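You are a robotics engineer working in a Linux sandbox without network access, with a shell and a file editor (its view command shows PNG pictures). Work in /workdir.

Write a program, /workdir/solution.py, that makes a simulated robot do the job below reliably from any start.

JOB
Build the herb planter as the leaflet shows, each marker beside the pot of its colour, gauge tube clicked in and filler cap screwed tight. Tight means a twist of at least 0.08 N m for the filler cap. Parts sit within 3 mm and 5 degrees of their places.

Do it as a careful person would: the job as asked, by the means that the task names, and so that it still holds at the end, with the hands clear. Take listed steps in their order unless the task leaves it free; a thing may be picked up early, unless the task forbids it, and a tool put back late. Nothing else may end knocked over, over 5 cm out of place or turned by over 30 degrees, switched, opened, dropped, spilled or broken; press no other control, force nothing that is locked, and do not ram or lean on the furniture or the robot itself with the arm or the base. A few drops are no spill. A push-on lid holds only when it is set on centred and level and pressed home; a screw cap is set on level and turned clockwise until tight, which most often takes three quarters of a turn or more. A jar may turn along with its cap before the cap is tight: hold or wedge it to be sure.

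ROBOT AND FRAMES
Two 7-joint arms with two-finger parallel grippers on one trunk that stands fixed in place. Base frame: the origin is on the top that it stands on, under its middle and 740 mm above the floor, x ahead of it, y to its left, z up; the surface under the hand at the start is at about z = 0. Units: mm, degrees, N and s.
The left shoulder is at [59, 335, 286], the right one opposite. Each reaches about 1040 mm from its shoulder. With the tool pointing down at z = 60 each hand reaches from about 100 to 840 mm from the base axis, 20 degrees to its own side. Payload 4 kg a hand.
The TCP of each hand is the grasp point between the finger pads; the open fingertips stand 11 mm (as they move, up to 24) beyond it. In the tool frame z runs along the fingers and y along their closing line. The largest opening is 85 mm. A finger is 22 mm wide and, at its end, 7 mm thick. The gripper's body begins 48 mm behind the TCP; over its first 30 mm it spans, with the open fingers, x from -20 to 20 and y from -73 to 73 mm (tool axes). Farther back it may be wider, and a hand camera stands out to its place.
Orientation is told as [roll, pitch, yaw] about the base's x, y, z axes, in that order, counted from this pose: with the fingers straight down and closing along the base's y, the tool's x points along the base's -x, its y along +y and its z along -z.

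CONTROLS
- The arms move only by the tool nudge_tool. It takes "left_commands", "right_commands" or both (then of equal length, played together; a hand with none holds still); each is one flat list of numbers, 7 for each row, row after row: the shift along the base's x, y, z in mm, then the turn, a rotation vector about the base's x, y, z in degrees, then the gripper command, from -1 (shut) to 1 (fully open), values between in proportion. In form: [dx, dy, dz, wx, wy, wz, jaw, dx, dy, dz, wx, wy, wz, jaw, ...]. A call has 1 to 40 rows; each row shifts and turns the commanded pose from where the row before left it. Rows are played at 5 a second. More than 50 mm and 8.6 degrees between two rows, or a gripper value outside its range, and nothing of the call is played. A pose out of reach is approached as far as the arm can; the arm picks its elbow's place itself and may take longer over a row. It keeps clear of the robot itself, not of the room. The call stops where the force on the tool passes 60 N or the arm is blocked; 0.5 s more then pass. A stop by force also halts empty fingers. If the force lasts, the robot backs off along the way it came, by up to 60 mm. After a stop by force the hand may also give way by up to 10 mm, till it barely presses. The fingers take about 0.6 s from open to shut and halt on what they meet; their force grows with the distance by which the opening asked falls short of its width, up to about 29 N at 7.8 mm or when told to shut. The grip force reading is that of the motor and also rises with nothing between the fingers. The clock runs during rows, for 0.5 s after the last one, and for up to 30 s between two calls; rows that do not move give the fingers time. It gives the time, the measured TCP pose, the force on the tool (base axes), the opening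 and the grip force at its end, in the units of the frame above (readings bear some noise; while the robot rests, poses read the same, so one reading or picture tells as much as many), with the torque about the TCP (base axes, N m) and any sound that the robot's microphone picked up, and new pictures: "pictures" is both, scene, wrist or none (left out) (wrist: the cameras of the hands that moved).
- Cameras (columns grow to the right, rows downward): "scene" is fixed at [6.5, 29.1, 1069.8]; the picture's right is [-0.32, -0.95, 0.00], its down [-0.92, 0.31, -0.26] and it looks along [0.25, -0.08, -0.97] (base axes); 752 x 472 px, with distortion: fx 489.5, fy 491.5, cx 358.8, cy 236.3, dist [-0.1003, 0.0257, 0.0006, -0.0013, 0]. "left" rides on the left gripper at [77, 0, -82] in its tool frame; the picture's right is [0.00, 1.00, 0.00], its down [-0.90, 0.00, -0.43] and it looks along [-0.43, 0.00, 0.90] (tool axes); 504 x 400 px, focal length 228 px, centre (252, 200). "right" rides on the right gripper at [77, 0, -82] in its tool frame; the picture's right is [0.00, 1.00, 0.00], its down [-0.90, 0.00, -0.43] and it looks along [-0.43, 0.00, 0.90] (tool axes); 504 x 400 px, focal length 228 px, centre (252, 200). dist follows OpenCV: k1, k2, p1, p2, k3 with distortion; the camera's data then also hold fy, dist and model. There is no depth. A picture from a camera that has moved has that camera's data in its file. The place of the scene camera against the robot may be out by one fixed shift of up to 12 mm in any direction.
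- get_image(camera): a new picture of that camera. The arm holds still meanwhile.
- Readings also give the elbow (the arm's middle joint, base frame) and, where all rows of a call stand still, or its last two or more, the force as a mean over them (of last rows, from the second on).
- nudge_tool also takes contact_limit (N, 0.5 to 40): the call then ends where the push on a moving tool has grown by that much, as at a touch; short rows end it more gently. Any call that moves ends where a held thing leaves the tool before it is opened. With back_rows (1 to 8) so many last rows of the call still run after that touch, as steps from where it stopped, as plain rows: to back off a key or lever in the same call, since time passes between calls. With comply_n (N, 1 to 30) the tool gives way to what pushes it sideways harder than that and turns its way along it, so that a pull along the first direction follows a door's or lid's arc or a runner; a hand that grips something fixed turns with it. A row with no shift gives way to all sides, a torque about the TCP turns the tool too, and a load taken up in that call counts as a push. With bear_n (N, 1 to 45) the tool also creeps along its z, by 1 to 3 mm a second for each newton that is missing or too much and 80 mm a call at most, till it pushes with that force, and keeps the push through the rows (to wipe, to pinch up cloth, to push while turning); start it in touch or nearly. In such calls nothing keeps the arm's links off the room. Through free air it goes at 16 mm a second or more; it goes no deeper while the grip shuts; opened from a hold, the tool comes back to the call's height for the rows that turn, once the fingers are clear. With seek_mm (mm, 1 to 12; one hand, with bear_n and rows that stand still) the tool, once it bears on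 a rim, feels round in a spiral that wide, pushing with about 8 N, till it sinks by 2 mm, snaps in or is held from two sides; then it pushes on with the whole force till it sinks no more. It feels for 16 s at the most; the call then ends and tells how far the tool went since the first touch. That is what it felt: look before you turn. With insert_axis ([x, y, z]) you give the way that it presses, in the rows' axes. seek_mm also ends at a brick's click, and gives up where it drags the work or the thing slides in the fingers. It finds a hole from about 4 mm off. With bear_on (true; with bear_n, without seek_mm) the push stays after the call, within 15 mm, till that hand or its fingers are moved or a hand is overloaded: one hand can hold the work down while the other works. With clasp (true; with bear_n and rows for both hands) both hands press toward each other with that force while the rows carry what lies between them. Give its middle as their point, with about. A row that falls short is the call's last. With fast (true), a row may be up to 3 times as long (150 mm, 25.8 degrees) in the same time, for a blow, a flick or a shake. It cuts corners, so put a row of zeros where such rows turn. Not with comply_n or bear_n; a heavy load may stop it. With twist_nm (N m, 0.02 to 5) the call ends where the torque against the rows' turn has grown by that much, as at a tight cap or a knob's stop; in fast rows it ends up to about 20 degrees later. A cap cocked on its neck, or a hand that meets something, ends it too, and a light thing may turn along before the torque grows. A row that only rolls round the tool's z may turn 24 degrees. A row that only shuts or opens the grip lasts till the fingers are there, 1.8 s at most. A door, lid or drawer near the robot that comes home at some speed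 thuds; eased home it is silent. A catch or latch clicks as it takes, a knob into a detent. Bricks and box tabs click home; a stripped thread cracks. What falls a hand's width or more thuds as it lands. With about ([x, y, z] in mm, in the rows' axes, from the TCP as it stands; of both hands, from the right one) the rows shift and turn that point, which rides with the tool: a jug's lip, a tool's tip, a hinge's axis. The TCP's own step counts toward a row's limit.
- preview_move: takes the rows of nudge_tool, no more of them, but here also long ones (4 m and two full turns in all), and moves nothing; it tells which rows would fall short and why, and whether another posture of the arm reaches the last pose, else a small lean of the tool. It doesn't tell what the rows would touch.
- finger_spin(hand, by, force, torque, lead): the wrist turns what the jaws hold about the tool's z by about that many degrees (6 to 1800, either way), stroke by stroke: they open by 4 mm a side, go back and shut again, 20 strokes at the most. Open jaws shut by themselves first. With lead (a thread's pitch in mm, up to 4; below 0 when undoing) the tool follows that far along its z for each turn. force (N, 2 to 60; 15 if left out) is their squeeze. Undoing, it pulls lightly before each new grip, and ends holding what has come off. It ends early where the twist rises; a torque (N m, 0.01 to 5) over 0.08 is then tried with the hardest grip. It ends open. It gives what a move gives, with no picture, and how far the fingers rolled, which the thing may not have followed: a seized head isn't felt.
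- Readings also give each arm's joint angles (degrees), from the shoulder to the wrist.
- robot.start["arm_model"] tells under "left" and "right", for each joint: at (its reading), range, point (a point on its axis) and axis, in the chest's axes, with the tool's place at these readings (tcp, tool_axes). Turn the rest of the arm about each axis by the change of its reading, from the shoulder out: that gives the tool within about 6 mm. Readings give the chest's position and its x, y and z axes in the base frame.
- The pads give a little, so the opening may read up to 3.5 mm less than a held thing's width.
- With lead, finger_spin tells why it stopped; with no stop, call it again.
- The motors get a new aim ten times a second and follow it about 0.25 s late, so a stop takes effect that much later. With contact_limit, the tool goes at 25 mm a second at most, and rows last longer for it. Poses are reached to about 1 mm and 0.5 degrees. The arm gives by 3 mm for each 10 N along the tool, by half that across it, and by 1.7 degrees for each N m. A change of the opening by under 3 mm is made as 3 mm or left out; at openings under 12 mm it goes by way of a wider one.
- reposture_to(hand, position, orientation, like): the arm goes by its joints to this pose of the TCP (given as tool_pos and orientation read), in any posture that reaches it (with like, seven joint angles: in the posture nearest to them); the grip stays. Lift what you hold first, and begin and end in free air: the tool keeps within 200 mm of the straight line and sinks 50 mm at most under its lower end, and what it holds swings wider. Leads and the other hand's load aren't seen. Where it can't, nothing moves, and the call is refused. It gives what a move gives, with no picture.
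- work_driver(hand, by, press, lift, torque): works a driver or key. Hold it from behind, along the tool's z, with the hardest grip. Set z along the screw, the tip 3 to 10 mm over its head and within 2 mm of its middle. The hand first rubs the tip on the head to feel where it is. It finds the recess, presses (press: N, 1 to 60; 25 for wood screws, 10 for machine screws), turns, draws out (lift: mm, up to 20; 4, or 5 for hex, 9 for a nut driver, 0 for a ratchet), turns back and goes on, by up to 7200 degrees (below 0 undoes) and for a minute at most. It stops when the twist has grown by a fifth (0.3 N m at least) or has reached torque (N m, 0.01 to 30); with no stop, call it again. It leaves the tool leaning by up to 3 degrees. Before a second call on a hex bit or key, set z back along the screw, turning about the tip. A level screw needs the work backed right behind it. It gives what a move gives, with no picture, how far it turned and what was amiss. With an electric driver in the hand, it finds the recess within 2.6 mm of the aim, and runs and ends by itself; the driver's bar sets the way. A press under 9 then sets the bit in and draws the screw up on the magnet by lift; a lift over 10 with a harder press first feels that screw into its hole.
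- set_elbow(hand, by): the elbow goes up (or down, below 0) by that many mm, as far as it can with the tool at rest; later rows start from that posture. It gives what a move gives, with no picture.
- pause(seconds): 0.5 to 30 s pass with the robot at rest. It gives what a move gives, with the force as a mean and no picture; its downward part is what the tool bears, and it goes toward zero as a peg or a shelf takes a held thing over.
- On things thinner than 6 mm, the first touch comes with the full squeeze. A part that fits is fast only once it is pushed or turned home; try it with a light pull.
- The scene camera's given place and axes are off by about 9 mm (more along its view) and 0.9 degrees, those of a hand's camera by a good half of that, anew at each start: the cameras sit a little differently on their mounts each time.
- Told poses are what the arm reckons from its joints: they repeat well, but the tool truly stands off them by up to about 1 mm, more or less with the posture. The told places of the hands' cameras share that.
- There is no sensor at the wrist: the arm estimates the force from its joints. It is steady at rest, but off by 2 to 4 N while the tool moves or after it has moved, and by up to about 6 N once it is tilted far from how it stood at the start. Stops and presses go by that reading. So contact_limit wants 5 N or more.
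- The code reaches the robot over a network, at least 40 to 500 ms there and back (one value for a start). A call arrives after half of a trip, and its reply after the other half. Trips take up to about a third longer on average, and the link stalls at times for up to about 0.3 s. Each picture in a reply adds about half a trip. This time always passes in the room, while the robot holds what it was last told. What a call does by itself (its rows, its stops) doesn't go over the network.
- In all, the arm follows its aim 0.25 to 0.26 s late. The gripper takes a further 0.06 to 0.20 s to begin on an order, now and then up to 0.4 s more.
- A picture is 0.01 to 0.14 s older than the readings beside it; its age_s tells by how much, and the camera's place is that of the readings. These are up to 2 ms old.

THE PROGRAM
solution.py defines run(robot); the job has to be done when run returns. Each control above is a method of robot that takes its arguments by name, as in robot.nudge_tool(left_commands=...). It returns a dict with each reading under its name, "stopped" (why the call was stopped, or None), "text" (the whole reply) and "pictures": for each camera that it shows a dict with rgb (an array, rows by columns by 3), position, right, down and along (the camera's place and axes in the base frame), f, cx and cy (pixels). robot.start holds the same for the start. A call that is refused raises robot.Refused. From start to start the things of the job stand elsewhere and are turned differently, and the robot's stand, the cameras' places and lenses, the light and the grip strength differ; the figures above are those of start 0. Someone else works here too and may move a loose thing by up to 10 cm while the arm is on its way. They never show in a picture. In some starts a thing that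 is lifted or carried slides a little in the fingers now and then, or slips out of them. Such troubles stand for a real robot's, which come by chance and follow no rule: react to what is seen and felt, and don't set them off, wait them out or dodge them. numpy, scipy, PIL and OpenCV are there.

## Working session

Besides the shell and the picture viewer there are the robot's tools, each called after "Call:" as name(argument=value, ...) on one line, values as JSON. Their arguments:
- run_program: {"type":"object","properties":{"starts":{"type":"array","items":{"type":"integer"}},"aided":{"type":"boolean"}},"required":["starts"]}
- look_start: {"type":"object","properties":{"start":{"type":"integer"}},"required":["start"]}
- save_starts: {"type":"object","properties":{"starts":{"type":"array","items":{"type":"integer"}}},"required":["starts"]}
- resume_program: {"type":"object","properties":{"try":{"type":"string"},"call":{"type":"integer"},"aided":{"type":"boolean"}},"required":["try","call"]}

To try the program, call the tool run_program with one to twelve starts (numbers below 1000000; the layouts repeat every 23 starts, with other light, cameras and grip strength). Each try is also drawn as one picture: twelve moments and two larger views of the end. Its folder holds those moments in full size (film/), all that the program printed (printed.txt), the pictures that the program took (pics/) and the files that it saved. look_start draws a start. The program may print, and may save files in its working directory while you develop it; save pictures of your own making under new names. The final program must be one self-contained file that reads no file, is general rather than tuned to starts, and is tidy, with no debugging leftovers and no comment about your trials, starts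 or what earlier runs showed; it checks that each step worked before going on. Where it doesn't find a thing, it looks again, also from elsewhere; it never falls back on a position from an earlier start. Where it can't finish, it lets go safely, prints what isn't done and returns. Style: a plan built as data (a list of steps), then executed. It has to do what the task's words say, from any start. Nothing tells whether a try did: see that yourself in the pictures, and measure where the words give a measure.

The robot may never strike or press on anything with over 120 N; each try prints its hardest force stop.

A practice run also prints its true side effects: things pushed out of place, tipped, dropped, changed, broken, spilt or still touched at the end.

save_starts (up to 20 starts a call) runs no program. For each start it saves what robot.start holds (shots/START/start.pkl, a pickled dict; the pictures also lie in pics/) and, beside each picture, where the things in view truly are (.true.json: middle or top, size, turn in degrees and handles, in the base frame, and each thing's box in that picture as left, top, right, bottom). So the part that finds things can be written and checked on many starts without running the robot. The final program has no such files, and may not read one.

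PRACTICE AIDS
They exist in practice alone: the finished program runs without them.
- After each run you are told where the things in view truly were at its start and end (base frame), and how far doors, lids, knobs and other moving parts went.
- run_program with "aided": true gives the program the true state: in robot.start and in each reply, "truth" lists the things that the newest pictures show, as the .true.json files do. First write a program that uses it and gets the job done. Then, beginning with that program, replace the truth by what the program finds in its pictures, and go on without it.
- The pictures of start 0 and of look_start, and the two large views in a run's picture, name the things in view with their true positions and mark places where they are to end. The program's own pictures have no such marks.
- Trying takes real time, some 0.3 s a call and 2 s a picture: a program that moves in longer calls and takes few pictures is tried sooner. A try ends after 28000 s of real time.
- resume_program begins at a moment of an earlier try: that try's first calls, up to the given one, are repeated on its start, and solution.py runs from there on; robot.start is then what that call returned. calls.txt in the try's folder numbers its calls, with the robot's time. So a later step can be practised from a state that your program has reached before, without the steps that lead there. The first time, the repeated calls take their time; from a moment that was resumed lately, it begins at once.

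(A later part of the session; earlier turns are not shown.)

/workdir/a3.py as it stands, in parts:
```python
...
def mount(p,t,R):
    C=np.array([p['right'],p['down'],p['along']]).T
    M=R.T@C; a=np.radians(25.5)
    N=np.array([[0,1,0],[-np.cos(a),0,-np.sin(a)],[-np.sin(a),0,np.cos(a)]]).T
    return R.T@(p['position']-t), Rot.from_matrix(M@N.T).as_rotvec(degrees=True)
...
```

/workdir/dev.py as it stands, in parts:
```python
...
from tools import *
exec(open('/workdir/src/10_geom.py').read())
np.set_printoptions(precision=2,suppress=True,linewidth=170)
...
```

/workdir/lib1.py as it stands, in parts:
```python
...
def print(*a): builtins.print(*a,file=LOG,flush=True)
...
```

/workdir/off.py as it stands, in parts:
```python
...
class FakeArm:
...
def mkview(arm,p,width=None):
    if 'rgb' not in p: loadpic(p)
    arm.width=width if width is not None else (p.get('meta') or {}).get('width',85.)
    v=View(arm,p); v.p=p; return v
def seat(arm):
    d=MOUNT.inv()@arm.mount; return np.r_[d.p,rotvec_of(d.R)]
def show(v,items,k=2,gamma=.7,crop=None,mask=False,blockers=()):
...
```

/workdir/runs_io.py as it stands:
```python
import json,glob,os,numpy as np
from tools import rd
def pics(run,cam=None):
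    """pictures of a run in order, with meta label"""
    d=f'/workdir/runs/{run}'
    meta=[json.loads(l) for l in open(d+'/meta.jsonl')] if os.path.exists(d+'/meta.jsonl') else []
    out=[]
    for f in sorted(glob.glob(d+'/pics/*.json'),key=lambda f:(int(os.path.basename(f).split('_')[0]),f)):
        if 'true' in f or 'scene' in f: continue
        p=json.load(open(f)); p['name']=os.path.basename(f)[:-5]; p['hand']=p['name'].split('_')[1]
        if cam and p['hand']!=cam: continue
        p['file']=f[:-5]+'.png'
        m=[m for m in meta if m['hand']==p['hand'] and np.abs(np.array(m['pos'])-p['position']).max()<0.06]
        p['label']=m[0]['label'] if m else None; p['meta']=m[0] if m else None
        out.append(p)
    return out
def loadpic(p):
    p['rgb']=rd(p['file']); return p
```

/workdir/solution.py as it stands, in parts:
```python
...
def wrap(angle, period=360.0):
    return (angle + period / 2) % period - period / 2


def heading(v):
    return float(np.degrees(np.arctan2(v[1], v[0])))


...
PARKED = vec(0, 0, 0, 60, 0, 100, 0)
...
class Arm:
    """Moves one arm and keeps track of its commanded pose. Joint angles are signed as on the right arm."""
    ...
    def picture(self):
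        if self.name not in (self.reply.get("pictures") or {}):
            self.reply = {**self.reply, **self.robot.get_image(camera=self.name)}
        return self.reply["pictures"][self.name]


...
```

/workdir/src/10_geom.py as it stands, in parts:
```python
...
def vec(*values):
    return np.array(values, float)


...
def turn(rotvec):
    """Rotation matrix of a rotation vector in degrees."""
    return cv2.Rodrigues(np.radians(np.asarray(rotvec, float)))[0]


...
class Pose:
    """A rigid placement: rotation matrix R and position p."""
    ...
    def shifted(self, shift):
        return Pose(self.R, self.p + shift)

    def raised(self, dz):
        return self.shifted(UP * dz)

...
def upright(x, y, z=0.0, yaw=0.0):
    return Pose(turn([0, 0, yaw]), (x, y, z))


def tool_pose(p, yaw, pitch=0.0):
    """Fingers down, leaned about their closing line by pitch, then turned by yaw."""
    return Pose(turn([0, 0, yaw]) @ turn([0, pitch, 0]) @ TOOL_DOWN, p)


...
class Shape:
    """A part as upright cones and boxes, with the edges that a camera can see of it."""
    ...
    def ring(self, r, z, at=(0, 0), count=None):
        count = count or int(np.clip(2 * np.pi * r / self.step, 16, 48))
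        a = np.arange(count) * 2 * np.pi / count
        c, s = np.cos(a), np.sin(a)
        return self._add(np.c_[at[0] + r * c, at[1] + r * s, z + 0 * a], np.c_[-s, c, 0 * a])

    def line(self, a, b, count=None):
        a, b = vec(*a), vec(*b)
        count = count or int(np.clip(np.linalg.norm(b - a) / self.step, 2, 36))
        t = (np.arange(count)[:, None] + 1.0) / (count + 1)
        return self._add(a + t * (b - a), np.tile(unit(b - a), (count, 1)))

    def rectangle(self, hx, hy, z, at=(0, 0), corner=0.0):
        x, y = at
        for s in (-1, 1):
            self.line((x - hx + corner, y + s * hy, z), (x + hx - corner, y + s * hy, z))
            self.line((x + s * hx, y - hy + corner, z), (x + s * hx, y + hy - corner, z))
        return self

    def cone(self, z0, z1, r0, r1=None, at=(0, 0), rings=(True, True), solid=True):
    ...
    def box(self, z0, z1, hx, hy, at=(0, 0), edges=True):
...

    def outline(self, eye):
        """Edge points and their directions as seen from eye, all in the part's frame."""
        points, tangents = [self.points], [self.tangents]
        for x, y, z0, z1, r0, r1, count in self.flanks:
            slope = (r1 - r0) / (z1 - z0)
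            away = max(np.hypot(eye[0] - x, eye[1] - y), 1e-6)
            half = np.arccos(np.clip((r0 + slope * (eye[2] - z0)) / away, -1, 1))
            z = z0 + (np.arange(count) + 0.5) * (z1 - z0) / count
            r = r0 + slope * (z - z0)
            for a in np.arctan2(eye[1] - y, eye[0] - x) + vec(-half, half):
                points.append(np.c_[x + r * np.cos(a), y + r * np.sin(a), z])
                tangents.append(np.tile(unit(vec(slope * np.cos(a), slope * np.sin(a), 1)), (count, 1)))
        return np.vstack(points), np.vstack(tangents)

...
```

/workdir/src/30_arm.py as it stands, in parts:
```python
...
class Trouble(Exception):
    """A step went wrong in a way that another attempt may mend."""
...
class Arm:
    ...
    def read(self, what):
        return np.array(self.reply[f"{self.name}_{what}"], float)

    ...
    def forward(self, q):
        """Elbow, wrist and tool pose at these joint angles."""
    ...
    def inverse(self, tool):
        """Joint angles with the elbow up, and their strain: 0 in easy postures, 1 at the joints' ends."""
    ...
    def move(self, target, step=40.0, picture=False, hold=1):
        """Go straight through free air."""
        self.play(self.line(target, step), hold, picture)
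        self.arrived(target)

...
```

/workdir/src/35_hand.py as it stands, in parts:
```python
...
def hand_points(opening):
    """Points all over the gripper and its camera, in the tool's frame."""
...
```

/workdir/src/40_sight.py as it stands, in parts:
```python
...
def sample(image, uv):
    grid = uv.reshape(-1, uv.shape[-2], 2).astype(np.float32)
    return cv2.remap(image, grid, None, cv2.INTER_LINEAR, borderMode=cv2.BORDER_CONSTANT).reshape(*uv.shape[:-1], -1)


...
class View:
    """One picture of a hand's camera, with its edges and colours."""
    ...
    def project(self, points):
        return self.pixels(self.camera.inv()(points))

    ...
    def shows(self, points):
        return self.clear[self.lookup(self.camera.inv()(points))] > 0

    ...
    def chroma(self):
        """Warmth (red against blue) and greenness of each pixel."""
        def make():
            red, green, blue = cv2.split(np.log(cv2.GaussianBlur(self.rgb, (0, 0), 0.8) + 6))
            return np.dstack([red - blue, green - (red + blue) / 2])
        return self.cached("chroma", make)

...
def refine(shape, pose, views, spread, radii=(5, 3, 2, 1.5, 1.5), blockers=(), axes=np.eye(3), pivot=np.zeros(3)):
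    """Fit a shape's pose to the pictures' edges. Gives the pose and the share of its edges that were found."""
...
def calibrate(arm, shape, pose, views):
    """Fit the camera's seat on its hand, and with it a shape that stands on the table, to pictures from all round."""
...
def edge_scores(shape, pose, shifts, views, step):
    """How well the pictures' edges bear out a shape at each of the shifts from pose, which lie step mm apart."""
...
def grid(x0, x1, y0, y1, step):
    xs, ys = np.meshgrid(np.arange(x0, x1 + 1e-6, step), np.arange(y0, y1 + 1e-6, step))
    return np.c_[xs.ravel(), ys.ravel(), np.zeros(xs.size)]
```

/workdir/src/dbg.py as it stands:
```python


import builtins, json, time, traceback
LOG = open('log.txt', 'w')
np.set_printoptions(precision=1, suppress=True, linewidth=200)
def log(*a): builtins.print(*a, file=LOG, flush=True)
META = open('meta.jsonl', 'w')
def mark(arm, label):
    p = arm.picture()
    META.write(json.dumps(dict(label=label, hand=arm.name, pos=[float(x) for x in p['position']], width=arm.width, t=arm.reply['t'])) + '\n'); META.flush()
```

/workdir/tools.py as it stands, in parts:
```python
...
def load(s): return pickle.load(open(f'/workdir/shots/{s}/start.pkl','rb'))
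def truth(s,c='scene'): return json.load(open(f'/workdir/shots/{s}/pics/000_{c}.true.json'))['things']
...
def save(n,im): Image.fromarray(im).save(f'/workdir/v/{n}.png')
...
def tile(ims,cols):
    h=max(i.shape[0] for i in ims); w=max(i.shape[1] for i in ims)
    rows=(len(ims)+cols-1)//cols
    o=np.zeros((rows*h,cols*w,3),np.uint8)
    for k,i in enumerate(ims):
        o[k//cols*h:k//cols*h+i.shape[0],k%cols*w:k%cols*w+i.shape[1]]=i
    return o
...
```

View /workdir/v/a.png

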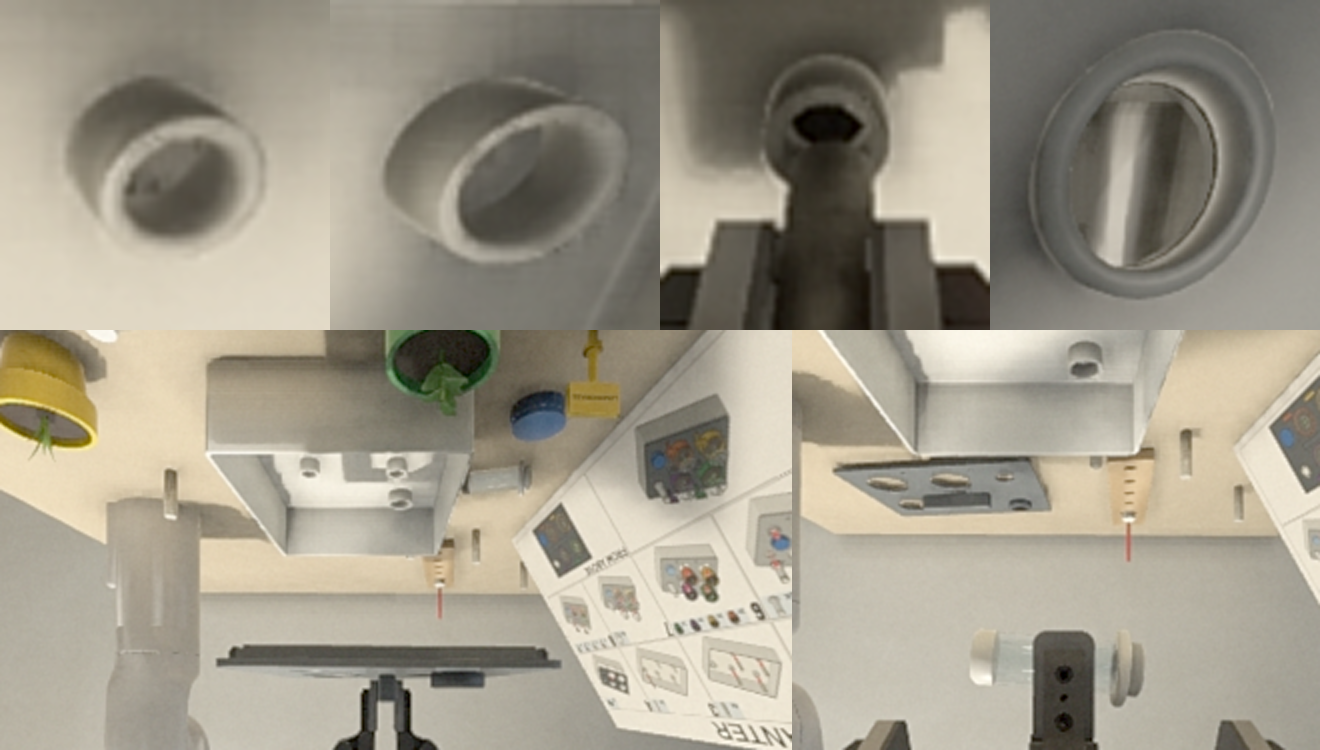

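```bash
cd /workdir && python3 - <<'E'
s=open('/workdir/src/10_geom.py').read()
s=s.replace('''    def outline(self, eye):''','''    def lumps(self):
        """Points round each of the shape's cones and boxes."""
        a = np.arange(16) * np.pi / 8
        cones = [np.vstack([np.c_[x + r * np.cos(a), y + r * np.sin(a), z + 0 * a] for z, r in ((z0, r0), (z1, r1))])
                 for x, y, z0, z1, r0, r1, _ in self.flanks]
        return cones + [np.array(list(itertools.product(*zip(box[:3], box[3:])))) for box in self.boxes]

    def outline(self, eye):''')
open('/workdir/src/10_geom.py','w').write(s)
E
cat > src/20_parts.py <<'E'


# ---------------------------------------------------------------- the planter, as the leaflet shows it

POT_HOLES = {"green": (-70, 40), "purple": (10, 40), "yellow": (-70, -40), "orange": (10, -40)}
MARKER_HOLES = {"green": (-34, 73), "purple": (46, 73), "yellow": (-34, -73), "orange": (46, -73)}
GAUGE_HOLE, FILLER_NECK = (78, 45), (78, -40)
TANK_FLOOR, TANK_RIM, DECK_LIP, DECK_TOP = 4.0, 60.0, 7.0, 12.0


def tank_shape():
    shape = Shape(6).rectangle(115, 88, TANK_RIM, corner=8).rectangle(112, 85, TANK_RIM, corner=8)
    shape.rectangle(115, 88, 0, corner=8)
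    for side in (-1, 1):
        shape.box(0, TANK_RIM, 1.5, 88, (side * 113.5, 0), False).box(0, TANK_RIM, 115, 1.5, (0, side * 86.5), False)
    shape.step = 3
    for at, bore in [(at, 6.8) for at in POT_HOLES.values()] + [(GAUGE_HOLE, 10.2)]:
        shape.cone(TANK_FLOOR, 14, bore + 2.5, at=at).ring(bore, 14, at)
    return shape.box(0, TANK_FLOOR, 112, 85, edges=False)


def deck_shape():
    shape = Shape(5).rectangle(115, 88, DECK_TOP, corner=8).box(0, DECK_TOP, 115, 88, edges=False)
    for at in POT_HOLES.values():
        shape.ring(24.8, DECK_TOP, at)
    for at in MARKER_HOLES.values():
        shape.ring(3.8, DECK_TOP, at, 10)
    shape.ring(11.4, DECK_TOP, GAUGE_HOLE).cone(DECK_TOP, 22, 16, at=FILLER_NECK, rings=(False, True))
    return shape.box(DECK_TOP, 32, 45, 6, edges=False)


def leaflet_shape():
    shape = Shape(10)
    for a, b in (((0, -212, 0), (0, 212, 0)), ((0, -212, 318), (0, 212, 318)),
                 ((0, -212, 0), (0, -212, 318)), ((0, 212, 0), (0, 212, 318))):
        shape.line(a, b)
    for z in range(0, 318, 10):
        shape.box(z, z + 10, 4, 214, (4, 0), False)
    return shape


TANK, DECK, LEAFLET = tank_shape(), deck_shape(), leaflet_shape()
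TABLE = Shape(25).rectangle(405, 600, 0)
WICK = Shape(2.5).cone(0, 45, 6)
FLOAT = Shape(2.5).cone(0, 20, 9).cone(20, 25, 9, 3, rings=(False, False)).cone(25, 80, 2.9, rings=(False, True))
CAP = Shape(3).cone(0, 15.5, 20)
TUBE = (Shape(2.5).cone(0, 7, 10.5, rings=(True, False)).cone(7, 11, 14.7)
        .cone(11, 56, 10, rings=(False, False)).cone(56, 65, 10.5))
POT = (Shape(4).cone(0, 27, 20.5, 23.1, rings=(True, False)).cone(27, 46, 29).ring(26, 46))
DOME = (Shape(3).cone(0, 34.5, 24.4, rings=(True, False), solid=False)
        .cone(34.5, 44.5, 24.4, 15.5, rings=(False, False), solid=False).cone(45, 57, 7))
MARKER = (Shape(2).cone(0, 15, 2.7, rings=(True, False)).cone(15, 18, 5.5)
          .cone(18, 38, 2.7, rings=(False, False)).box(38, 55, 15, 2.5))
E
cat > src/50_room.py <<'E'


# ---------------------------------------------------------------- the room and ways through it

CELL, MAP_CORNER, MAP_CELLS = 2.0, vec(-400, -1200), (750, 1200)
WALL = 3000.0
SIGHT = turn([0, -10, 0])[:, 2]


class Relief:
    """How high things stand over each spot of the table."""

    def __init__(self, table, placed_shapes):
        self.heights = np.zeros(MAP_CELLS, np.float32)
        self.grown = {}
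        for side in (-1, 1):
            self.add(Shape().cone(0, 400, 52).lumps()[0] + (60, 330 * side, 0))
        for lump in Shape().cone(0, 100, 52).box(0, 125, 98, 28, (-8, 0)).box(0, WALL, 190, 40, (-210, 0)).lumps():
            self.add(lump)
        self.heights[:, :self.cells(table(vec(0, -600, 0)))[1]] = WALL
        self.heights[:self.cells(vec(-200, 0))[0]] = WALL
        self.heights[self.cells(table(vec(420, 0, 0)))[0]:] = np.maximum(self.heights[-1], 230)
        for shape, pose in placed_shapes:
            for lump in shape.lumps():
                self.add(pose(lump))

    @staticmethod
    def cells(points):
        index = np.clip(np.rint((points[..., :2] - MAP_CORNER) / CELL), 0, np.subtract(MAP_CELLS, 1)).astype(int)
        return index[..., 0], index[..., 1]

    def add(self, lump):
        rows, columns = self.cells(lump)
        patch = self.heights[rows.min():rows.max() + 1, columns.min():columns.max() + 1]
        inside = np.zeros(patch.shape, np.uint8)
        cv2.fillConvexPoly(inside, cv2.convexHull(np.int32(np.c_[columns - columns.min(), rows - rows.min()])), 1)
        np.maximum(patch, inside * np.float32(lump[:, 2].max()), out=patch)

    def headroom(self, points, margin):
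        """How far each point is above all that stands within margin of it."""
        if margin not in self.grown:
            size = 2 * int(round(margin / CELL)) + 1
            self.grown[margin] = cv2.dilate(self.heights, cv2.getStructuringElement(
                cv2.MORPH_ELLIPSE if margin < 30 else cv2.MORPH_RECT, (size, size)))
        return points[..., 2] - self.grown[margin][self.cells(points)]


def bones(arm, joints):
    """Points along the arm from the shoulder to the fingers; it is about 50 mm thick round them."""
    elbow, wrist, tool = arm.forward(joints)
    chain = [arm.shoulder, elbow, wrist, tool(vec(0, 0, -120))]
    t = np.linspace(0, 1, 9)[:, None]
    hand = tool([[70, 0, -100], [0, 30, -60], [0, -30, -60], [0, 0, -20]])
    return np.vstack([a + t * (b - a) for a, b in zip(chain, chain[1:])] + [hand])


class Mover:
    """Takes the hands from place to place, clear of the things on the table and of each other."""

    def __init__(self, robot):
        self.robot = robot
        self.arms = [Arm(robot, name) for name in ("right", "left")]

    def other(self, arm):
        return self.arms[arm is self.arms[0]]

    def arm_fits(self, arm, joints, relief, other_joints=PARKED):
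        own = bones(arm, joints)
        gap = np.linalg.norm(own[:, None] - bones(self.other(arm), other_joints), axis=2).min()
        return gap > 125 and relief.headroom(own[12:27], 52).min() > 52 and relief.headroom(own[4:12], 70).min() > -400

    def is_free(self, arm, joints, relief, load=()):
        tool = arm.forward(joints)[2]
        points = np.vstack([hand_points(round(arm.width))[::3], *load])
        return (relief.headroom(tool(points), 20).min() > 15
                and self.arm_fits(arm, joints, relief, self.other(arm).joints))

    def way_is_free(self, arm, start, end, relief, load):
        steps = np.linspace(start, end, int(np.abs((end - start) * vec(1, 1, 1, 1, .5, .7, .3)).max() / 2) + 3)
        return all(self.is_free(arm, joints, relief, load) for joints in steps[1:-1])

    def swing(self, arm, target, depth=0):
        """Go by the joints; a way that the robot refuses is taken in halves."""
        try:
            arm.swing(target)
        except self.robot.Refused as refusal:
            if depth == 2:
                raise Trouble(f"the {arm.name} arm refused a move: {refusal}") from refusal
            self.swing(arm, arm.forward((arm.joints + arm.inverse(target)[0]) / 2)[2], depth + 1)
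            self.swing(arm, target, depth + 1)

    def travel(self, arm, target, relief, load=()):
        """Go up as far as needed, across, and down to target. load holds points of what the hand carries."""
        rises = sorted(itertools.product((0, 30, 60, 100, 150, 210, 280), repeat=2), key=sum)
        for up, down in rises:
            start, end = arm.aim.raised(up), target.raised(down)
            (first, _), (last, strain) = arm.inverse(start), arm.inverse(end)
            first = first if up else arm.joints
            if (strain < 1.3 and self.is_free(arm, first, relief, load) and self.is_free(arm, last, relief, load)
                    and self.way_is_free(arm, first, last, relief, load)):
                if up:
                    arm.move(start, 25)
                self.swing(arm, end)
                if down:
                    arm.move(target, 25)
                return
        raise Trouble(f"the {arm.name} arm has no free way")

    def viewpoint(self, arm, spot, distance, relief, dislike=lambda yaw: 0):
        """The easiest pose from which the hand's camera looks down on spot, and its cost."""
        options = []
        for yaw, pitch in itertools.product(range(0, 360, 15), (10, -5, 25, -20, 40)):
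            R = tool_pose((0, 0, 0), yaw, pitch).R
            pose = Pose(R, spot - R @ (distance * SIGHT + arm.mount.p))
            joints, strain = arm.inverse(pose)
            if strain < 0.9:
                cost = 2 * strain + abs(pitch - 10) / 25 + np.abs(joints - arm.joints).max() / 300 + dislike(yaw)
                options.append((cost, pose, joints))
        for cost, pose, joints in sorted(options, key=lambda option: option[0]):
            if relief.headroom(pose(hand_points(85)), 28).min() > 22 and self.arm_fits(arm, joints, relief):
                return pose, cost
        return None, np.inf
E
cat > src/55_table.py <<'E'


def find_furniture(views):
    """The table and the leaflet that stands on it, from pictures that overlook them."""
    shifts = grid(300, 360, -400, 400, 8)
    table = Pose(p=shifts[edge_scores(TABLE, Pose(), shifts, views, 16).argmax()])
    table, support = refine(TABLE, table, views, (20, 20, 0, 0, 0, 0))
    shifts = grid(100, 300, -200, 200, 8) + table.p
    leaning = [Pose(turn([0, 0, yaw]) @ turn([0, 30, 0])) for yaw in range(-8, 9, 2)]
    scores = np.array([edge_scores(LEAFLET, pose, shifts, views, 12) for pose in leaning])
    which, where = np.unravel_index(scores.argmax(), scores.shape)
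    leaflet, _ = refine(LEAFLET, leaning[which].shifted(shifts[where]), views, (20, 20, 0, 0, 0, 3))
    return table, leaflet, support
E
cat > b3.py <<'E'
from off import *
ims=[]
for st in (7,17,2,9):
    vs=[mkview(FakeArm(p['hand']),p) for p in pics(f'008_start{st}') if p['label']=='park']
    t0=time.time(); T,L,s=find_furniture(vs); print(st,T.p,L.p,L.yaw,s,refine(LEAFLET,L,vs,(20,20,0,0,0,3))[1],time.time()-t0)
    if st in (7,17): ims+=[show(v,[(TABLE,T),(LEAFLET,L)],1)[:300] for v in vs]
save('a',tile(ims,2))
E
python3 b3.py
```

```text
7 [ 336.15 -187.86    0.  ] [ 544.86 -173.46    0.  ] 1.9253841854053984 0.4259783508968158 0.5894865032442427 0.4110732078552246
17 [333.14 109.53   0.  ] [546.81 121.8   -0.  ] 1.7099886045328574 0.5965744594050318 0.6306359503110937 0.4180307388305664
2 [ 336.18 -187.86    0.  ] [ 541.88 -197.97   -0.  ] -1.2782694921875124 0.43569122549962974 0.6930987044671425 0.38999032974243164
9 [ 328.33 -190.05    0.  ] [ 539.3 -188.8    0. ] 0.689883644127308 0.4172422071201484 0.5249576963302884 0.4035630226135254
```

View /workdir/v/a.png

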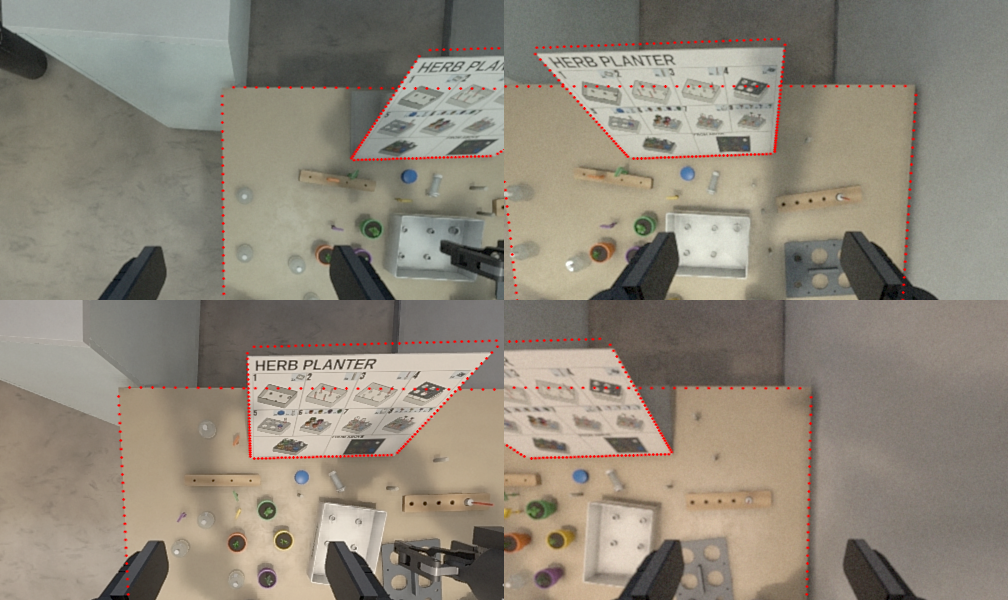

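```bash
cd /workdir && sed -i 's/318/298/g' src/20_parts.py && cat > src/x_survey2.py <<'E'


def run(robot):
    m = Mover(robot)
    tank = [t for t in robot.start['truth'] if t['name'] == 'planter tank']
    truths = {}
    def shot(a, label):
        mark(a, label)
        for t in a.reply.get('truth') or []: truths[(t['name'], *t['centre'])] = t
        return View(a, a.picture())
    for a in m.arms: a.move(Pose(a.aim.R, (*a.aim.p[:2], max(a.aim.p[2], 330))))
    for a in m.arms: m.swing(a, a.forward(PARKED)[2])
    views = [shot(a, 'park') for a in m.arms]
    table, leaflet, s = find_furniture(views)
    log(table.p, leaflet.p, leaflet.yaw, s)
    relief = Relief(table, [(LEAFLET, leaflet), (Shape().box(0, 90, 405, 600), table)])
    T = vec(*[t for t in truths.values() if t['name'] == 'planter tank'][0]['centre'])
    stations = [table(vec(-75 if i % 2 else 85, y, 0)) for i, y in enumerate(range(-480, 481, 120))]
    for a in m.arms:
        mine = [s for s in stations if (s[1] > 0) == (a.side > 0)]
        for spot in sorted(mine, key=lambda s: -abs(s[1])):
            pose, cost = m.viewpoint(a, spot, 330, relief, lambda yaw: abs(wrap(yaw - 90, 180)) / 30)
            if pose is None: log('NO VIEW', spot); continue
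            try: m.travel(a, pose, relief)
            except Trouble as e: log('TROUBLE', e); continue
            log(a.name, spot, pose.p, cost, a.joints, a.reply['t']); shot(a, 'survey')
        used = []
        for k in range(4):
            pose, cost = m.viewpoint(a, T, 220, relief, lambda yaw: sum(max(0, 85 - abs(wrap(yaw - u))) for u in used) / 10)
            if pose is None: log('NO VIEW', spot); continue
            used.append(heading(pose.R[:, 1]) - 90)
            try: m.travel(a, pose, relief)
            except Trouble as e: log('TROUBLE', e); continue
            log(a.name, 'calib', used[-1], pose.p, cost, a.joints, a.reply['t']); shot(a, 'calib')
        m.travel(a, a.forward(PARKED)[2], relief)
    json.dump(list(truths.values()), open('truth.json', 'w'))
E
cat > mk.sh <<'E'
#!/bin/sh
cd /workdir; cat src/[1-8]*.py src/dbg.py "$@" > solution.py; python3 -m py_compile solution.py
E
chmod +x mk.sh; ./mk.sh src/x_survey2.py
```

```text
(no output)
```

Call:
run_program(starts=[0,17,4], aided=true)

```text
start 0: the program ran to its end; ended at 132 s after 42 calls; force stops 0; side effects: none; picture: runs/012_start0/film.png
truly, at the start (base frame, mm): planter tank middle [305.0, -188.0, 30.0], turned -90.0 degrees; planter deck middle [197.0, -535.0, 16.0], turned 8.0 degrees; wick middle [453.0, -386.0, 23.0], turned -138.0 degrees; green herb pot middle [358.0, -13.0, 36.0], turned -30.0 degrees; clear dome middle [221.0, 182.0, 29.0], turned 4.0 degrees; green marker middle [445.0, 70.0, 28.0], turned -3.0 degrees; wick middle [122.0, -226.0, 23.0], turned -168.0 degrees; purple herb pot middle [136.0, 125.0, 36.0], turned -27.0 degrees; clear dome middle [380.0, 299.0, 29.0], turned 30.0 degrees; purple marker middle [467.0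, 209.0, 33.0], turned -90.0 degrees; wick middle [364.0, -363.0, 23.0], turned -104.0 degrees; yellow herb pot middle [112.0, -72.0, 36.0], turned -11.0 degrees; clear dome middle [554.0, 161.0, 29.0], turned 1.0 degrees; yellow marker middle [449.0, -41.0, 28.0], turned -2.0 degrees; wick middle [563.0, -534.0, 23.0], turned 101.0 degrees; orange herb pot middle [358.0, 115.0, 36.0], turned -37.0 degrees
truly, at the end (base frame, mm): planter tank middle [305.0, -188.0, 30.0], turned -90.0 degrees; planter deck middle [197.0, -535.0, 16.0], turned 8.0 degrees; wick middle [453.0, -386.0, 23.0], turned -138.0 degrees; green herb pot middle [358.0, -13.0, 36.0], turned -30.0 degrees; clear dome middle [221.0, 182.0, 29.0], turned 4.0 degrees; green marker middle [445.0, 70.0, 28.0], turned -3.0 degrees; wick middle [122.0, -226.0, 23.0], turned -168.0 degrees; purple herb pot middle [136.0, 125.0, 36.0], turned -27.0 degrees; clear dome middle [380.0, 299.0, 29.0], turned 30.0 degrees; purple marker middle [467.0, 209.0, 33.0], turned -90.0 degrees; wick middle [364.0, -363.0, 23.0], turned -104.0 degrees; yellow herb pot middle [112.0, -72.0, 36.0], turned -11.0 degrees; clear dome middle [554.0, 161.0, 29.0], turned 1.0 degrees; yellow marker middle [449.0, -41.0, 28.0], turned -2.0 degrees; wick middle [563.0, -534.0, 23.0], turned 101.0 degrees; orange herb pot middle [358.0, 115.0, 36.0], turned -37.0 degrees

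start 17: the program ran to its end; ended at 124 s after 42 calls; force stops 0; side effects: none; picture: runs/012_start17/film.png
truly, at the start (base frame, mm): planter tank middle [290.0, 56.0, 30.0], turned 172.0 degrees; planter deck middle [181.0, -164.0, 16.0], turned -174.0 degrees; wick middle [455.0, -78.0, 23.0], turned 33.0 degrees; green herb pot middle [392.0, 284.0, 36.0], turned -93.0 degrees; clear dome middle [618.0, 453.0, 29.0], turned -103.0 degrees; green marker middle [433.0, 372.0, 28.0], turned -157.0 degrees; wick middle [433.0, 187.0, 23.0], turned 19.0 degrees; purple herb pot middle [191.0, 281.0, 36.0], turned -15.0 degrees; clear dome middle [179.0, 372.0, 29.0], turned 101.0 degrees; purple marker middle [372.0, 526.0, 28.0], turned 146.0 degrees; wick middle [536.0, -212.0, 23.0], turned -73.0 degrees; yellow herb pot middle [305.0, 235.0, 36.0], turned -4.0 degrees; clear dome middle [274.0, 538.0, 29.0], turned -174.0 degrees; yellow marker middle [383.0, 365.0, 28.0], turned 156.0 degrees; orange herb pot middle [297.0, 369.0, 36.0], turned -116.0 degrees; clear dome middle [359.0, 460.0, 29.0], turned -142.0 degrees
truly, at the end (base frame, mm): planter tank middle [290.0, 56.0, 30.0], turned 172.0 degrees; planter deck middle [181.0, -164.0, 16.0], turned -174.0 degrees; wick middle [455.0, -78.0, 23.0], turned 33.0 degrees; green herb pot middle [392.0, 284.0, 36.0], turned -93.0 degrees; clear dome middle [618.0, 453.0, 29.0], turned -103.0 degrees; green marker middle [433.0, 372.0, 28.0], turned -157.0 degrees; wick middle [433.0, 187.0, 23.0], turned 19.0 degrees; purple herb pot middle [191.0, 281.0, 36.0], turned -15.0 degrees; clear dome middle [179.0, 372.0, 29.0], turned 101.0 degrees; purple marker middle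 [372.0, 526.0, 28.0], turned 146.0 degrees; wick middle [536.0, -212.0, 23.0], turned -73.0 degrees; yellow herb pot middle [305.0, 235.0, 36.0], turned -4.0 degrees; clear dome middle [274.0, 538.0, 29.0], turned -174.0 degrees; yellow marker middle [383.0, 365.0, 28.0], turned 156.0 degrees; wick middle [649.0, -161.0, 23.0], turned -11.0 degrees; orange herb pot middle [297.0, 369.0, 36.0], turned -116.0 degrees

start 4: the program ran to its end; ended at 134 s after 42 calls; force stops 0; side effects: none; picture: runs/012_start4/film.png
truly, at the start (base frame, mm): planter tank middle [286.0, -201.0, 30.0], turned -97.0 degrees; planter deck middle [250.0, -532.0, 16.0], turned -118.0 degrees; wick middle [456.0, -60.0, 23.0], turned 132.0 degrees; green herb pot middle [397.0, -12.0, 36.0], turned -90.0 degrees; clear dome middle [132.0, 145.0, 29.0], turned -130.0 degrees; green marker middle [560.0, 88.0, 28.0], turned -126.0 degrees; wick middle [440.0, -107.0, 23.0], turned 106.0 degrees; purple herb pot middle [153.0, 55.0, 36.0], turned -152.0 degrees; clear dome middle [201.0, 247.0, 29.0], turned 56.0 degrees; purple marker middle [538.0, 157.0, 28.0], turned -133.0 degrees; wick middle [437.0, -341.0, 23.0], turned -38.0 degrees; yellow herb pot middle [289.0, -11.0, 36.0], turned -78.0 degrees; clear dome middle [308.0, 213.0, 29.0], turned -39.0 degrees; yellow marker middle [517.0, 14.0, 10.0], turned -78.0 degrees; wick middle [546.0, -469.0, 23.0], turned -132.0 degrees; orange herb pot middle [297.0, 78.0, 36.0], turned -77.0 degrees
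truly, at the end (base frame, mm): planter tank middle [286.0, -201.0, 30.0], turned -97.0 degrees; planter deck middle [250.0, -532.0, 16.0], turned -118.0 degrees; wick middle [456.0, -60.0, 23.0], turned 132.0 degrees; green herb pot middle [397.0, -12.0, 36.0], turned -90.0 degrees; clear dome middle [132.0, 145.0, 29.0], turned -130.0 degrees; green marker middle [560.0, 88.0, 28.0], turned -126.0 degrees; wick middle [440.0, -107.0, 23.0], turned 106.0 degrees; purple herb pot middle [153.0, 55.0, 36.0], turned -152.0 degrees; clear dome middle [201.0, 247.0, 29.0], turned 56.0 degrees; purple marker middle [538.0, 157.0, 28.0], turned -133.0 degrees; wick middle [437.0, -341.0, 23.0], turned -38.0 degrees; yellow herb pot middle [289.0, -11.0, 36.0], turned -78.0 degrees; clear dome middle [308.0, 213.0, 29.0], turned -39.0 degrees; yellow marker middle [517.0, 14.0, 10.0], turned -78.0 degrees; wick middle [546.0, -469.0, 23.0], turned -132.0 degrees; orange herb pot middle [297.0, 78.0, 36.0], turned -77.0 degrees
```

```bash
cd /workdir; cat runs/012_start17/log.txt runs/012_start0/log.txt| cut -c1-200; grep -E "TROUB|NO VIEW" runs/012_*/log.txt; python3 -c "
import json
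for s in (0,17,4): print(sorted(t['name'] for t in json.load(open(f'runs/012_start{s}/truth.json'))))"
```

```text
[333.4 109.7   0. ] [547.9 121.8   0. ] 1.6387397757951876 0.5993620483983358
right [ 418.4 -370.3    0. ] [ 418.4 -308.7  235.9] 0.35788846067883295 [  11.6   12.9   -0.1  106.7   11.1   63.  -107. ] 23.9
right [ 258.4 -250.3    0. ] [ 242.5 -190.8  235.9] 0.6264849837781206 [  37.8   -1.6  -10.2  123.4    9.    63.7 -127.3] 26.3
right [ 418.4 -130.3    0. ] [418.4 -68.7 235.9] 0.44291675892026683 [  41.7   26.7    0.7   86.2    7.6   74.1 -133.3] 28.8
right [258.4 -10.3   0. ] [258.4 -71.9 235.9] 0.6087014587141422 [ 37.3   2.6  -8.6 119.2  -8.4  51.2  48.7] 38.9
right calib -90.00000000000001 [290.   -5.6 155.9] 0.053405186199074764 [ 47.4  18.8  -2.6 116.6  -9.3  37.3  47.5] 40.5
right calib -180.0 [228.4  56.  155.9] 0.4337512943034119 [ 74.   23.5   1.1 108.6  12.7  45.4 -81.5] 47.9
right calib 0.0 [351.6  56.  155.9] 1.13790793989876 [ 46.9  36.5  -1.8  85.   -7.1  65.4 134.6] 59.6
right calib 90.0 [290.   46.4 169.8] 2.0907772715918385 [  50.2   18.7    1.3  116.7  -26.3   32.2 -118.2] 73.2
left [418.4 589.7  -0. ] [418.4 528.1 235.9] 0.24537899801715848 [ 20.3  15.2  -2.3 103.7 -10.2  57.6  72.5] 84.6
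left [258.4 469.7  -0. ] [258.4 408.1 235.9] 0.08847481924735419 [  7.7 -10.    0.3 130.4 -11.6  58.5  88.4] 86.7
left [418.4 349.7  -0. ] [418.4 288.1 235.9] 0.08107462060183106 [-15.2  13.4  -0.5 106.1 -10.8  63.4 109.5] 88.8
left [258.4 229.7  -0. ] [258.4 231.2 243.8] 0.674604675258028 [-16.1  -9.2   3.3 127.4   5.7  59.9 106.6] 90.6
left [418.4 109.7  -0. ] [418.4  48.1 235.9] 0.5503415393930463 [-43.1  28.4  -0.2  83.2  -7.5  75.5 135.2] 93.4
left calib -135.0 [246.4  12.4 155.9] 0.09423532660191772 [-67.6  21.8  -0.4 111.6 -12.1  50.9 120.1] 95.5
left calib 90.0 [290.  117.6 155.9] 0.6223854139527127 [-32.4  10.5   2.3 129.   13.3  35.6 -65.6] 105.8
left calib 0.0 [316.9  56.  167.5] 0.8020709729277398 [ -50.    17.3   -0.3  115.1   -5.4   44.4 -126.4] 109.7
left calib -195.0 [230.5  71.9 155.9] 4.1207768012036174 [-65.4   9.5  -1.9 130.4 -12.7  34.3  58.5] 119.9
[ 337.7 -185.     0. ] [ 517.7 -199.8    0. ] 0.6805185513835696 0.31988951642299585
right [ 422.7 -665.    -0. ] [ 422.7 -603.4  235.9] 0.21358188931282038 [-30.   19.8   1.8  96.8   9.5  58.4 -63.1] 24.9
right [ 262.7 -545.    -0. ] [ 262.7 -483.4  235.9] 0.10125644487501684 [-26.7  -5.9   0.2 127.3  10.7  54.4 -69. ] 27.8
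right [ 422.7 -425.    -0. ] [ 422.7 -363.4  235.9] 0.09969250615568837 [  3.6  12.4   0.7 107.4  11.1  61.2 -98.4] 31.1
right [ 262.7 -305.    -0. ] [ 262.7 -243.4  235.9] 0.16251721115724496 [  35.9   -3.     1.5  124.6    9.2   64.2 -128.9] 34.1
right [ 422.7 -185.    -0. ] [ 422.7 -123.4  235.9] 0.15598169421407984 [  36.6   22.6    1.6   92.5    7.9   70.8 -128.1] 37.1
right [262.7 -65.    0. ] [ 262.7 -126.6  235.9] 0.6247103895222424 [ 28.7  -1.9  -7.3 123.7 -10.4  52.7  60. ] 48.2
right calib -75.00000000000003 [ 320.9 -247.5  155.9] 0.1653646584012078 [  5.3  10.   -0.6 129.7 -14.8  42.8 109.9] 52.2
right calib -225.0 [ 261.4 -144.4  155.9] 0.7322324779472428 [  55.6   10.     2.4  129.7   14.2   42.6 -108.7] 64.8
right calib 59.99999999999997 [ 318.5 -164.7  167.5] 2.7659615462318463 [  31.7    8.5    2.1  127.4   -4.5   39.6 -146.3] 68.2
right calib -150.0 [ 281.7 -201.5  167.5] 3.087371381122259 [ 29.2   8.9  -0.8 127.    0.2  49.1  -0.4] 77.0
left [422.7 295.    0. ] [422.7 356.6 235.9] 0.35752827770275614 [  15.2   13.5    3.1  106.1   10.2   62.8 -106.9] 88.1
left [262.7 175.    0. ] [262.7 236.6 235.9] 0.08758269679856756 [-10.3  -8.9   0.5 129.7  11.6  57.6 -85.2] 90.8
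left [422.7  55.    0. ] [422.7 116.6 235.9] 0.09317627472607441 [-24.2  16.4  -0.8 101.9  11.   58.1 -71.9] 93.8
left calib 45.0 [ 348.6 -144.4  155.9] 0.09665231555985736 [-52.8  39.7   0.4  78.6  11.3  60.8 -87.3] 96.8
left calib -225.0 [ 261.4 -144.4  155.9] 0.3855363417102688 [-69.6  30.4  -0.3  96.3  -5.7  44.1  28. ] 104.2
left calib -135.0 [ 261.4 -231.6  155.9] 0.31361949247835297 [-75.2  49.9  -1.4  57.8  -7.7  77.4 121. ] 110.4
left calib -30.00000000000003 [ 296.7 -183.2  169.8] 3.0160796096739646 [ -70.7   32.4    2.3   92.6  -21.7   42.  -122.7] 124.1
['clear dome', 'clear dome', 'clear dome', 'green herb pot', 'green marker', 'orange herb pot', 'planter deck', 'planter tank', 'purple herb pot', 'purple marker', 'wick', 'wick', 'wick', 'wick', 'yellow herb pot', 'yellow marker']
['clear dome', 'clear dome', 'clear dome', 'clear dome', 'green herb pot', 'green marker', 'level float', 'orange herb pot', 'orange marker', 'planter deck', 'planter tank', 'purple herb pot', 'purple marker', 'wick', 'wick', 'wick', 'wick', 'yellow herb pot', 'yellow marker']
['clear dome', 'clear dome', 'clear dome', 'green herb pot', 'green marker', 'orange herb pot', 'planter deck', 'planter tank', 'purple herb pot', 'purple marker', 'wick', 'wick', 'wick', 'wick', 'yellow herb pot', 'yellow marker']
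```

```bash
cd /workdir && cat >> off.py <<'E'
def truth_of(run):
    f=f'/workdir/runs/{run}/truth.json'
    return json.load(open(f)) if os.path.exists(f) else truth(int(run.split('start')[1]))
def calibrated(run):
    tk=[t for t in truth_of(run) if t['name']=='planter tank'][0]
    T0=upright(*tk['centre'][:2],0,tk['yaw']); out=[]; arms={}
    for h in ('right','left'):
        a=arms[h]=FakeArm(h); vs=[mkview(a,p,85.) for p in pics(run,h) if p['label']]
        cv=[v for v in vs if v.p['label']=='calib']
        a.T=calibrate(a,TANK,T0,cv); a.calibrated=True; a.T=calibrate(a,TANK,a.T,cv); out+=vs
    return arms,out
E
cat > b4.py <<'E'
from off import *
stats={}
for run in ('012_start0','012_start17','012_start4','007_start7'):
    arms,vs=calibrated(run)
    for a in arms.values():
        print(run,a.name,seat(a),a.T.p,round(a.T.yaw,2),[ (np.round(refine(TANK,a.T,[v],(3,3,3,0,0,1))[0].p-a.T.p,1).tolist(),round(refine(TANK,a.T,[v],(3,3,3,0,0,1))[1],2)) for v in vs if v.arm is a and v.p['label']=='calib'])
        g=grid(100,480,-400,300,10); c=np.vstack([sample(v.chroma(),v.project(g)[None])[0][v.shows(g)] for v in vs if v.arm is a and v.p['label']!='calib'])
        a.tint=np.median(c,0)
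    for t in truth_of(run):
        n=t['name']; x,y=t['centre'][:2]; z0=t['foot_top_z'][0]
        if t['tilt']>10: continue
        a=np.arange(12)*np.pi/6
        pts={'pot':np.c_[27.5*np.cos(a),27.5*np.sin(a),45+0*a],'marker':[[0,0,44],[0,0,50]],'wick':[[0,0,25],[0,0,35],[0,0,43]],'dome':[[0,0,15],[0,0,30],[0,0,50]],'float':[[0,0,40],[0,0,60]],'tank':np.c_[60*np.cos(a),60*np.sin(a),60+0*a],'deck':[[0,0,12],[60,0,12],[-60,0,12]]}[n.split()[-1]]
        P=upright(x,y,z0,t['yaw'])(pts)
        for v in vs:
            if v.p['label']=='survey' and v.shows(P).all():
                stats.setdefault(n,[]).append(np.median(sample(v.chroma(),v.project(P)[None])[0],0)-v.arm.tint)
for n,c in sorted(stats.items()):
    c=np.array(c); d=c+(.19,.02); h=np.degrees(np.arctan2(d[:,1],d[:,0]))
    print('%-16s'%n,len(c),'a',np.percentile(c[:,0],[5,50,95]),'b',np.percentile(c[:,1],[5,50,95]),'hue',np.percentile(h,[5,50,95]).round(),'mag',np.percentile(np.hypot(*d.T),[5,50,95]))
E
python3 b4.py
```

```text
012_start0 right [ 4.6   3.03  4.74 -0.58  0.08  0.26] [ 304.86 -188.06    0.  ] -89.75 [([-0.0, 0.0, 0.1], 0.69), ([0.0, -0.1, 0.2], 0.75), ([0.1, 0.4, -0.3], 0.7), ([-0.0, -0.0, -0.1], 0.72)]
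012_start0 left [ -2.45   3.07 -12.09   0.06   0.25  -0.39] [ 305.22 -188.58    0.  ] -89.6 [([-0.1, 0.0, -0.1], 0.7), ([0.1, 0.0, 0.0], 0.75), ([-0.0, -0.0, 0.2], 0.7), ([0.1, -0.0, -0.1], 0.71)]
012_start17 right [-3.75  1.01 -3.02 -0.23  0.03 -0.07] [290.69  55.85   0.  ] 172.28 [([0.1, 0.3, 0.0], 0.65), ([0.0, -0.1, 0.0], 0.66), ([-0.2, -0.1, 0.2], 0.6), ([0.0, 0.6, 0.3], 0.63)]
012_start17 left [ 3.9   0.67 -6.35 -0.07 -0.33 -0.14] [291.5   57.19   0.  ] 172.28 [([-0.1, 0.0, 0.0], 0.77), ([-0.1, -0.2, 0.1], 0.75), ([0.1, -0.0, 0.0], 0.76), ([0.2, -0.0, 0.3], 0.8)]
012_start4 right [ 6.24  1.67  8.15  1.07 -0.48 -1.59] [ 287.18 -200.63    0.  ] -95.67 [([-0.1, 0.2, -0.1], 0.59), ([0.1, 0.4, 0.1], 0.58), ([0.1, -0.1, 0.0], 0.59), ([-1.0, -0.3, 0.3], 0.59)]
012_start4 left [-3.99 -2.7   7.69  0.04  0.49 -0.37] [ 285.24 -200.      0.  ] -96.76 [([0.0, -0.0, -0.2], 0.67), ([-0.1, -0.2, -0.0], 0.67), ([0.0, 0.2, 0.2], 0.69), ([-0.0, 0.1, 0.4], 0.64)]
007_start7 right [-2.25  6.23 -1.52  0.11  0.3   0.12] [ 286.03 -196.25    0.  ] -93.21 [([0.1, -0.1, 0.3], 0.66), ([-0.1, 0.3, -0.3], 0.58), ([-0.2, -0.2, -0.1], 0.64), ([0.1, -0.1, 0.0], 0.62)]
007_start7 left [-3.09 -3.7  -3.5  -0.69  0.41  0.31] [ 289.21 -198.38   -0.  ] -93.08 [([-0.0, 0.1, 0.3], 0.65), ([0.1, -0.0, -0.1], 0.66), ([0.2, 0.0, -0.1], 0.65), ([-0.3, -0.1, -0.0], 0.65)]
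clear dome       37 a [-0.23 -0.16 -0.1 ] b [-0.03 -0.01  0.  ] hue [-170.    8.   36.] mag [0.01 0.04 0.09]
green herb pot   19 a [-0.24 -0.19 -0.04] b [0.13 0.3  0.42] hue [44. 90. 98.] mag [0.21 0.32 0.44]
green marker     14 a [-0.28 -0.19 -0.03] b [0.14 0.33 0.41] hue [ 47.  90. 103.] mag [0.24 0.35 0.44]
level float      2 a [0.46 0.77 1.08] b [-0.42 -0.31 -0.21] hue [-17. -17. -16.] mag [0.68 1.01 1.34]
orange herb pot  10 a [0.36 0.56 0.75] b [-0.08 -0.05 -0.02] hue [-6. -3.  0.] mag [0.55 0.75 0.94]
orange marker    2 a [0.55 0.56 0.57] b [-0.08 -0.07 -0.05] hue [-5. -4. -2.] mag [0.74 0.75 0.76]
planter deck     9 a [-0.33 -0.28 -0.25] b [-0.04 -0.03 -0.02] hue [-178. -174.   39.] mag [0.06 0.09 0.14]
planter tank     9 a [-0.23 -0.21 -0.2 ] b [-0.03 -0.03 -0.02] hue [-176. -166. -154.] mag [0.01 0.02 0.04]
purple herb pot  11 a [-0.32 -0.27 -0.25] b [-0.4  -0.33 -0.24] hue [-113. -107. -102.] mag [0.23 0.33 0.4 ]
purple marker    15 a [-0.35 -0.27 -0.2 ] b [-0.49 -0.36 -0.26] hue [-111. -105.  -92.] mag [0.25 0.35 0.49]
wick             51 a [-0.15 -0.08  0.05] b [-0.02 -0.    0.02] hue [ 3.  8. 13.] mag [0.04 0.11 0.24]
yellow herb pot  10 a [0.3  0.56 0.82] b [0.09 0.22 0.36] hue [12. 17. 21.] mag [0.51 0.79 1.08]
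yellow marker    12 a [0.5  0.77 1.09] b [0.18 0.31 0.41] hue [16. 19. 20.] mag [0.72 1.02 1.35]
```

```bash
cd /workdir && python3 - <<'E'
s=open('off.py').read()
s=s.replace("a.T=calibrate(a,TANK,T0,cv); a.calibrated=True; a.T=calibrate(a,TANK,a.T,cv); out+=vs","cv=[v for v in vs if v.p['label'] in ('calib','survey')]\n        a.T=calibrate(a,TANK,T0,cv); a.calibrated=True; a.T=calibrate(a,TANK,a.T,cv); out+=vs\n        g=grid(100,480,-400,300,10); a.tint=np.median(np.vstack([sample(v.chroma(),v.project(g)[None])[0][v.shows(g)] for v in vs if v.p['label']!='calib']),0)")
open('off.py','w').write(s)
E
cat > b5.py <<'E'
from off import *
ims=[]
for run in ('012_start0','012_start17','012_start4','007_start7'):
    arms,vs=calibrated(run)
    for a in arms.values():
        print(run,a.name,seat(a),a.T.p,round(a.T.yaw,2),[ (np.round(refine(TANK,a.T,[v],(3,3,3,0,0,1))[0].p-a.T.p,1).tolist()) for v in vs if v.arm is a and v.p['label']=='calib'])
    if run=='012_start4':
        ims=[show(v,[(TANK,v.arm.T)],2.5,1,crop=264) for v in vs if v.p['label']=='calib'][:6:5]
save('a',tile(ims,2))
E
python3 b5.py
```

```text
012_start0 right [ 4.46  3.18  4.78 -0.55  0.05  0.5 ] [ 304.86 -188.11    0.  ] -89.97 [[0.0, 0.1, 0.1], [0.0, -0.1, 0.2], [-0.0, 0.5, -0.4], [0.0, -0.0, -0.1]]
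012_start0 left [ -2.17   3.08 -12.09   0.06   0.08  -0.04] [ 305.22 -188.56    0.  ] -89.97 [[-0.1, -0.0, -0.1], [0.1, 0.0, 0.0], [-0.0, -0.0, 0.2], [0.1, 0.0, -0.1]]
012_start17 right [-3.89  1.14 -2.97 -0.2   0.04  0.02] [290.69  55.87   0.  ] 172.2 [[0.1, 0.2, 0.0], [0.0, -0.1, -0.0], [-0.1, -0.2, 0.2], [-0.0, 0.6, 0.4]]
012_start17 left [ 3.6   1.09 -6.34  0.02 -0.24 -0.15] [291.49  57.17   0.  ] 172.31 [[-0.0, 0.0, 0.1], [-0.1, -0.2, 0.2], [0.1, 0.0, 0.0], [0.2, -0.0, 0.4]]
012_start4 right [ 2.15 -0.66 10.58  0.36 -0.13  0.29] [ 285.87 -200.24    0.  ] -97.29 [[0.0, 0.2, 0.1], [0.1, -0.2, 0.3], [0.0, 0.1, 0.1], [0.3, 0.4, -0.4]]
012_start4 left [-4.15 -2.62  7.69  0.06  0.59 -0.58] [ 285.24 -199.99    0.  ] -96.54 [[0.0, -0.0, -0.2], [-0.1, -0.2, -0.0], [0.0, 0.2, 0.2], [-0.0, 0.0, 0.4]]
007_start7 right [-2.73  5.66 -1.43 -0.03  0.39  0.22] [ 286.16 -196.22    0.  ] -93.28 [[0.0, -0.1, 0.3], [-0.2, 0.2, -0.4], [-0.5, -0.3, -0.2], [-0.0, -0.0, -0.0]]
007_start7 left [ 3.3  -3.92 -2.7  -0.76 -0.16  0.38] [ 285.65 -196.26   -0.  ] -93.33 [[0.0, 0.1, 0.2], [0.1, -0.0, -0.1], [0.1, 0.0, -0.1], [-0.3, -0.1, -0.1]]
```

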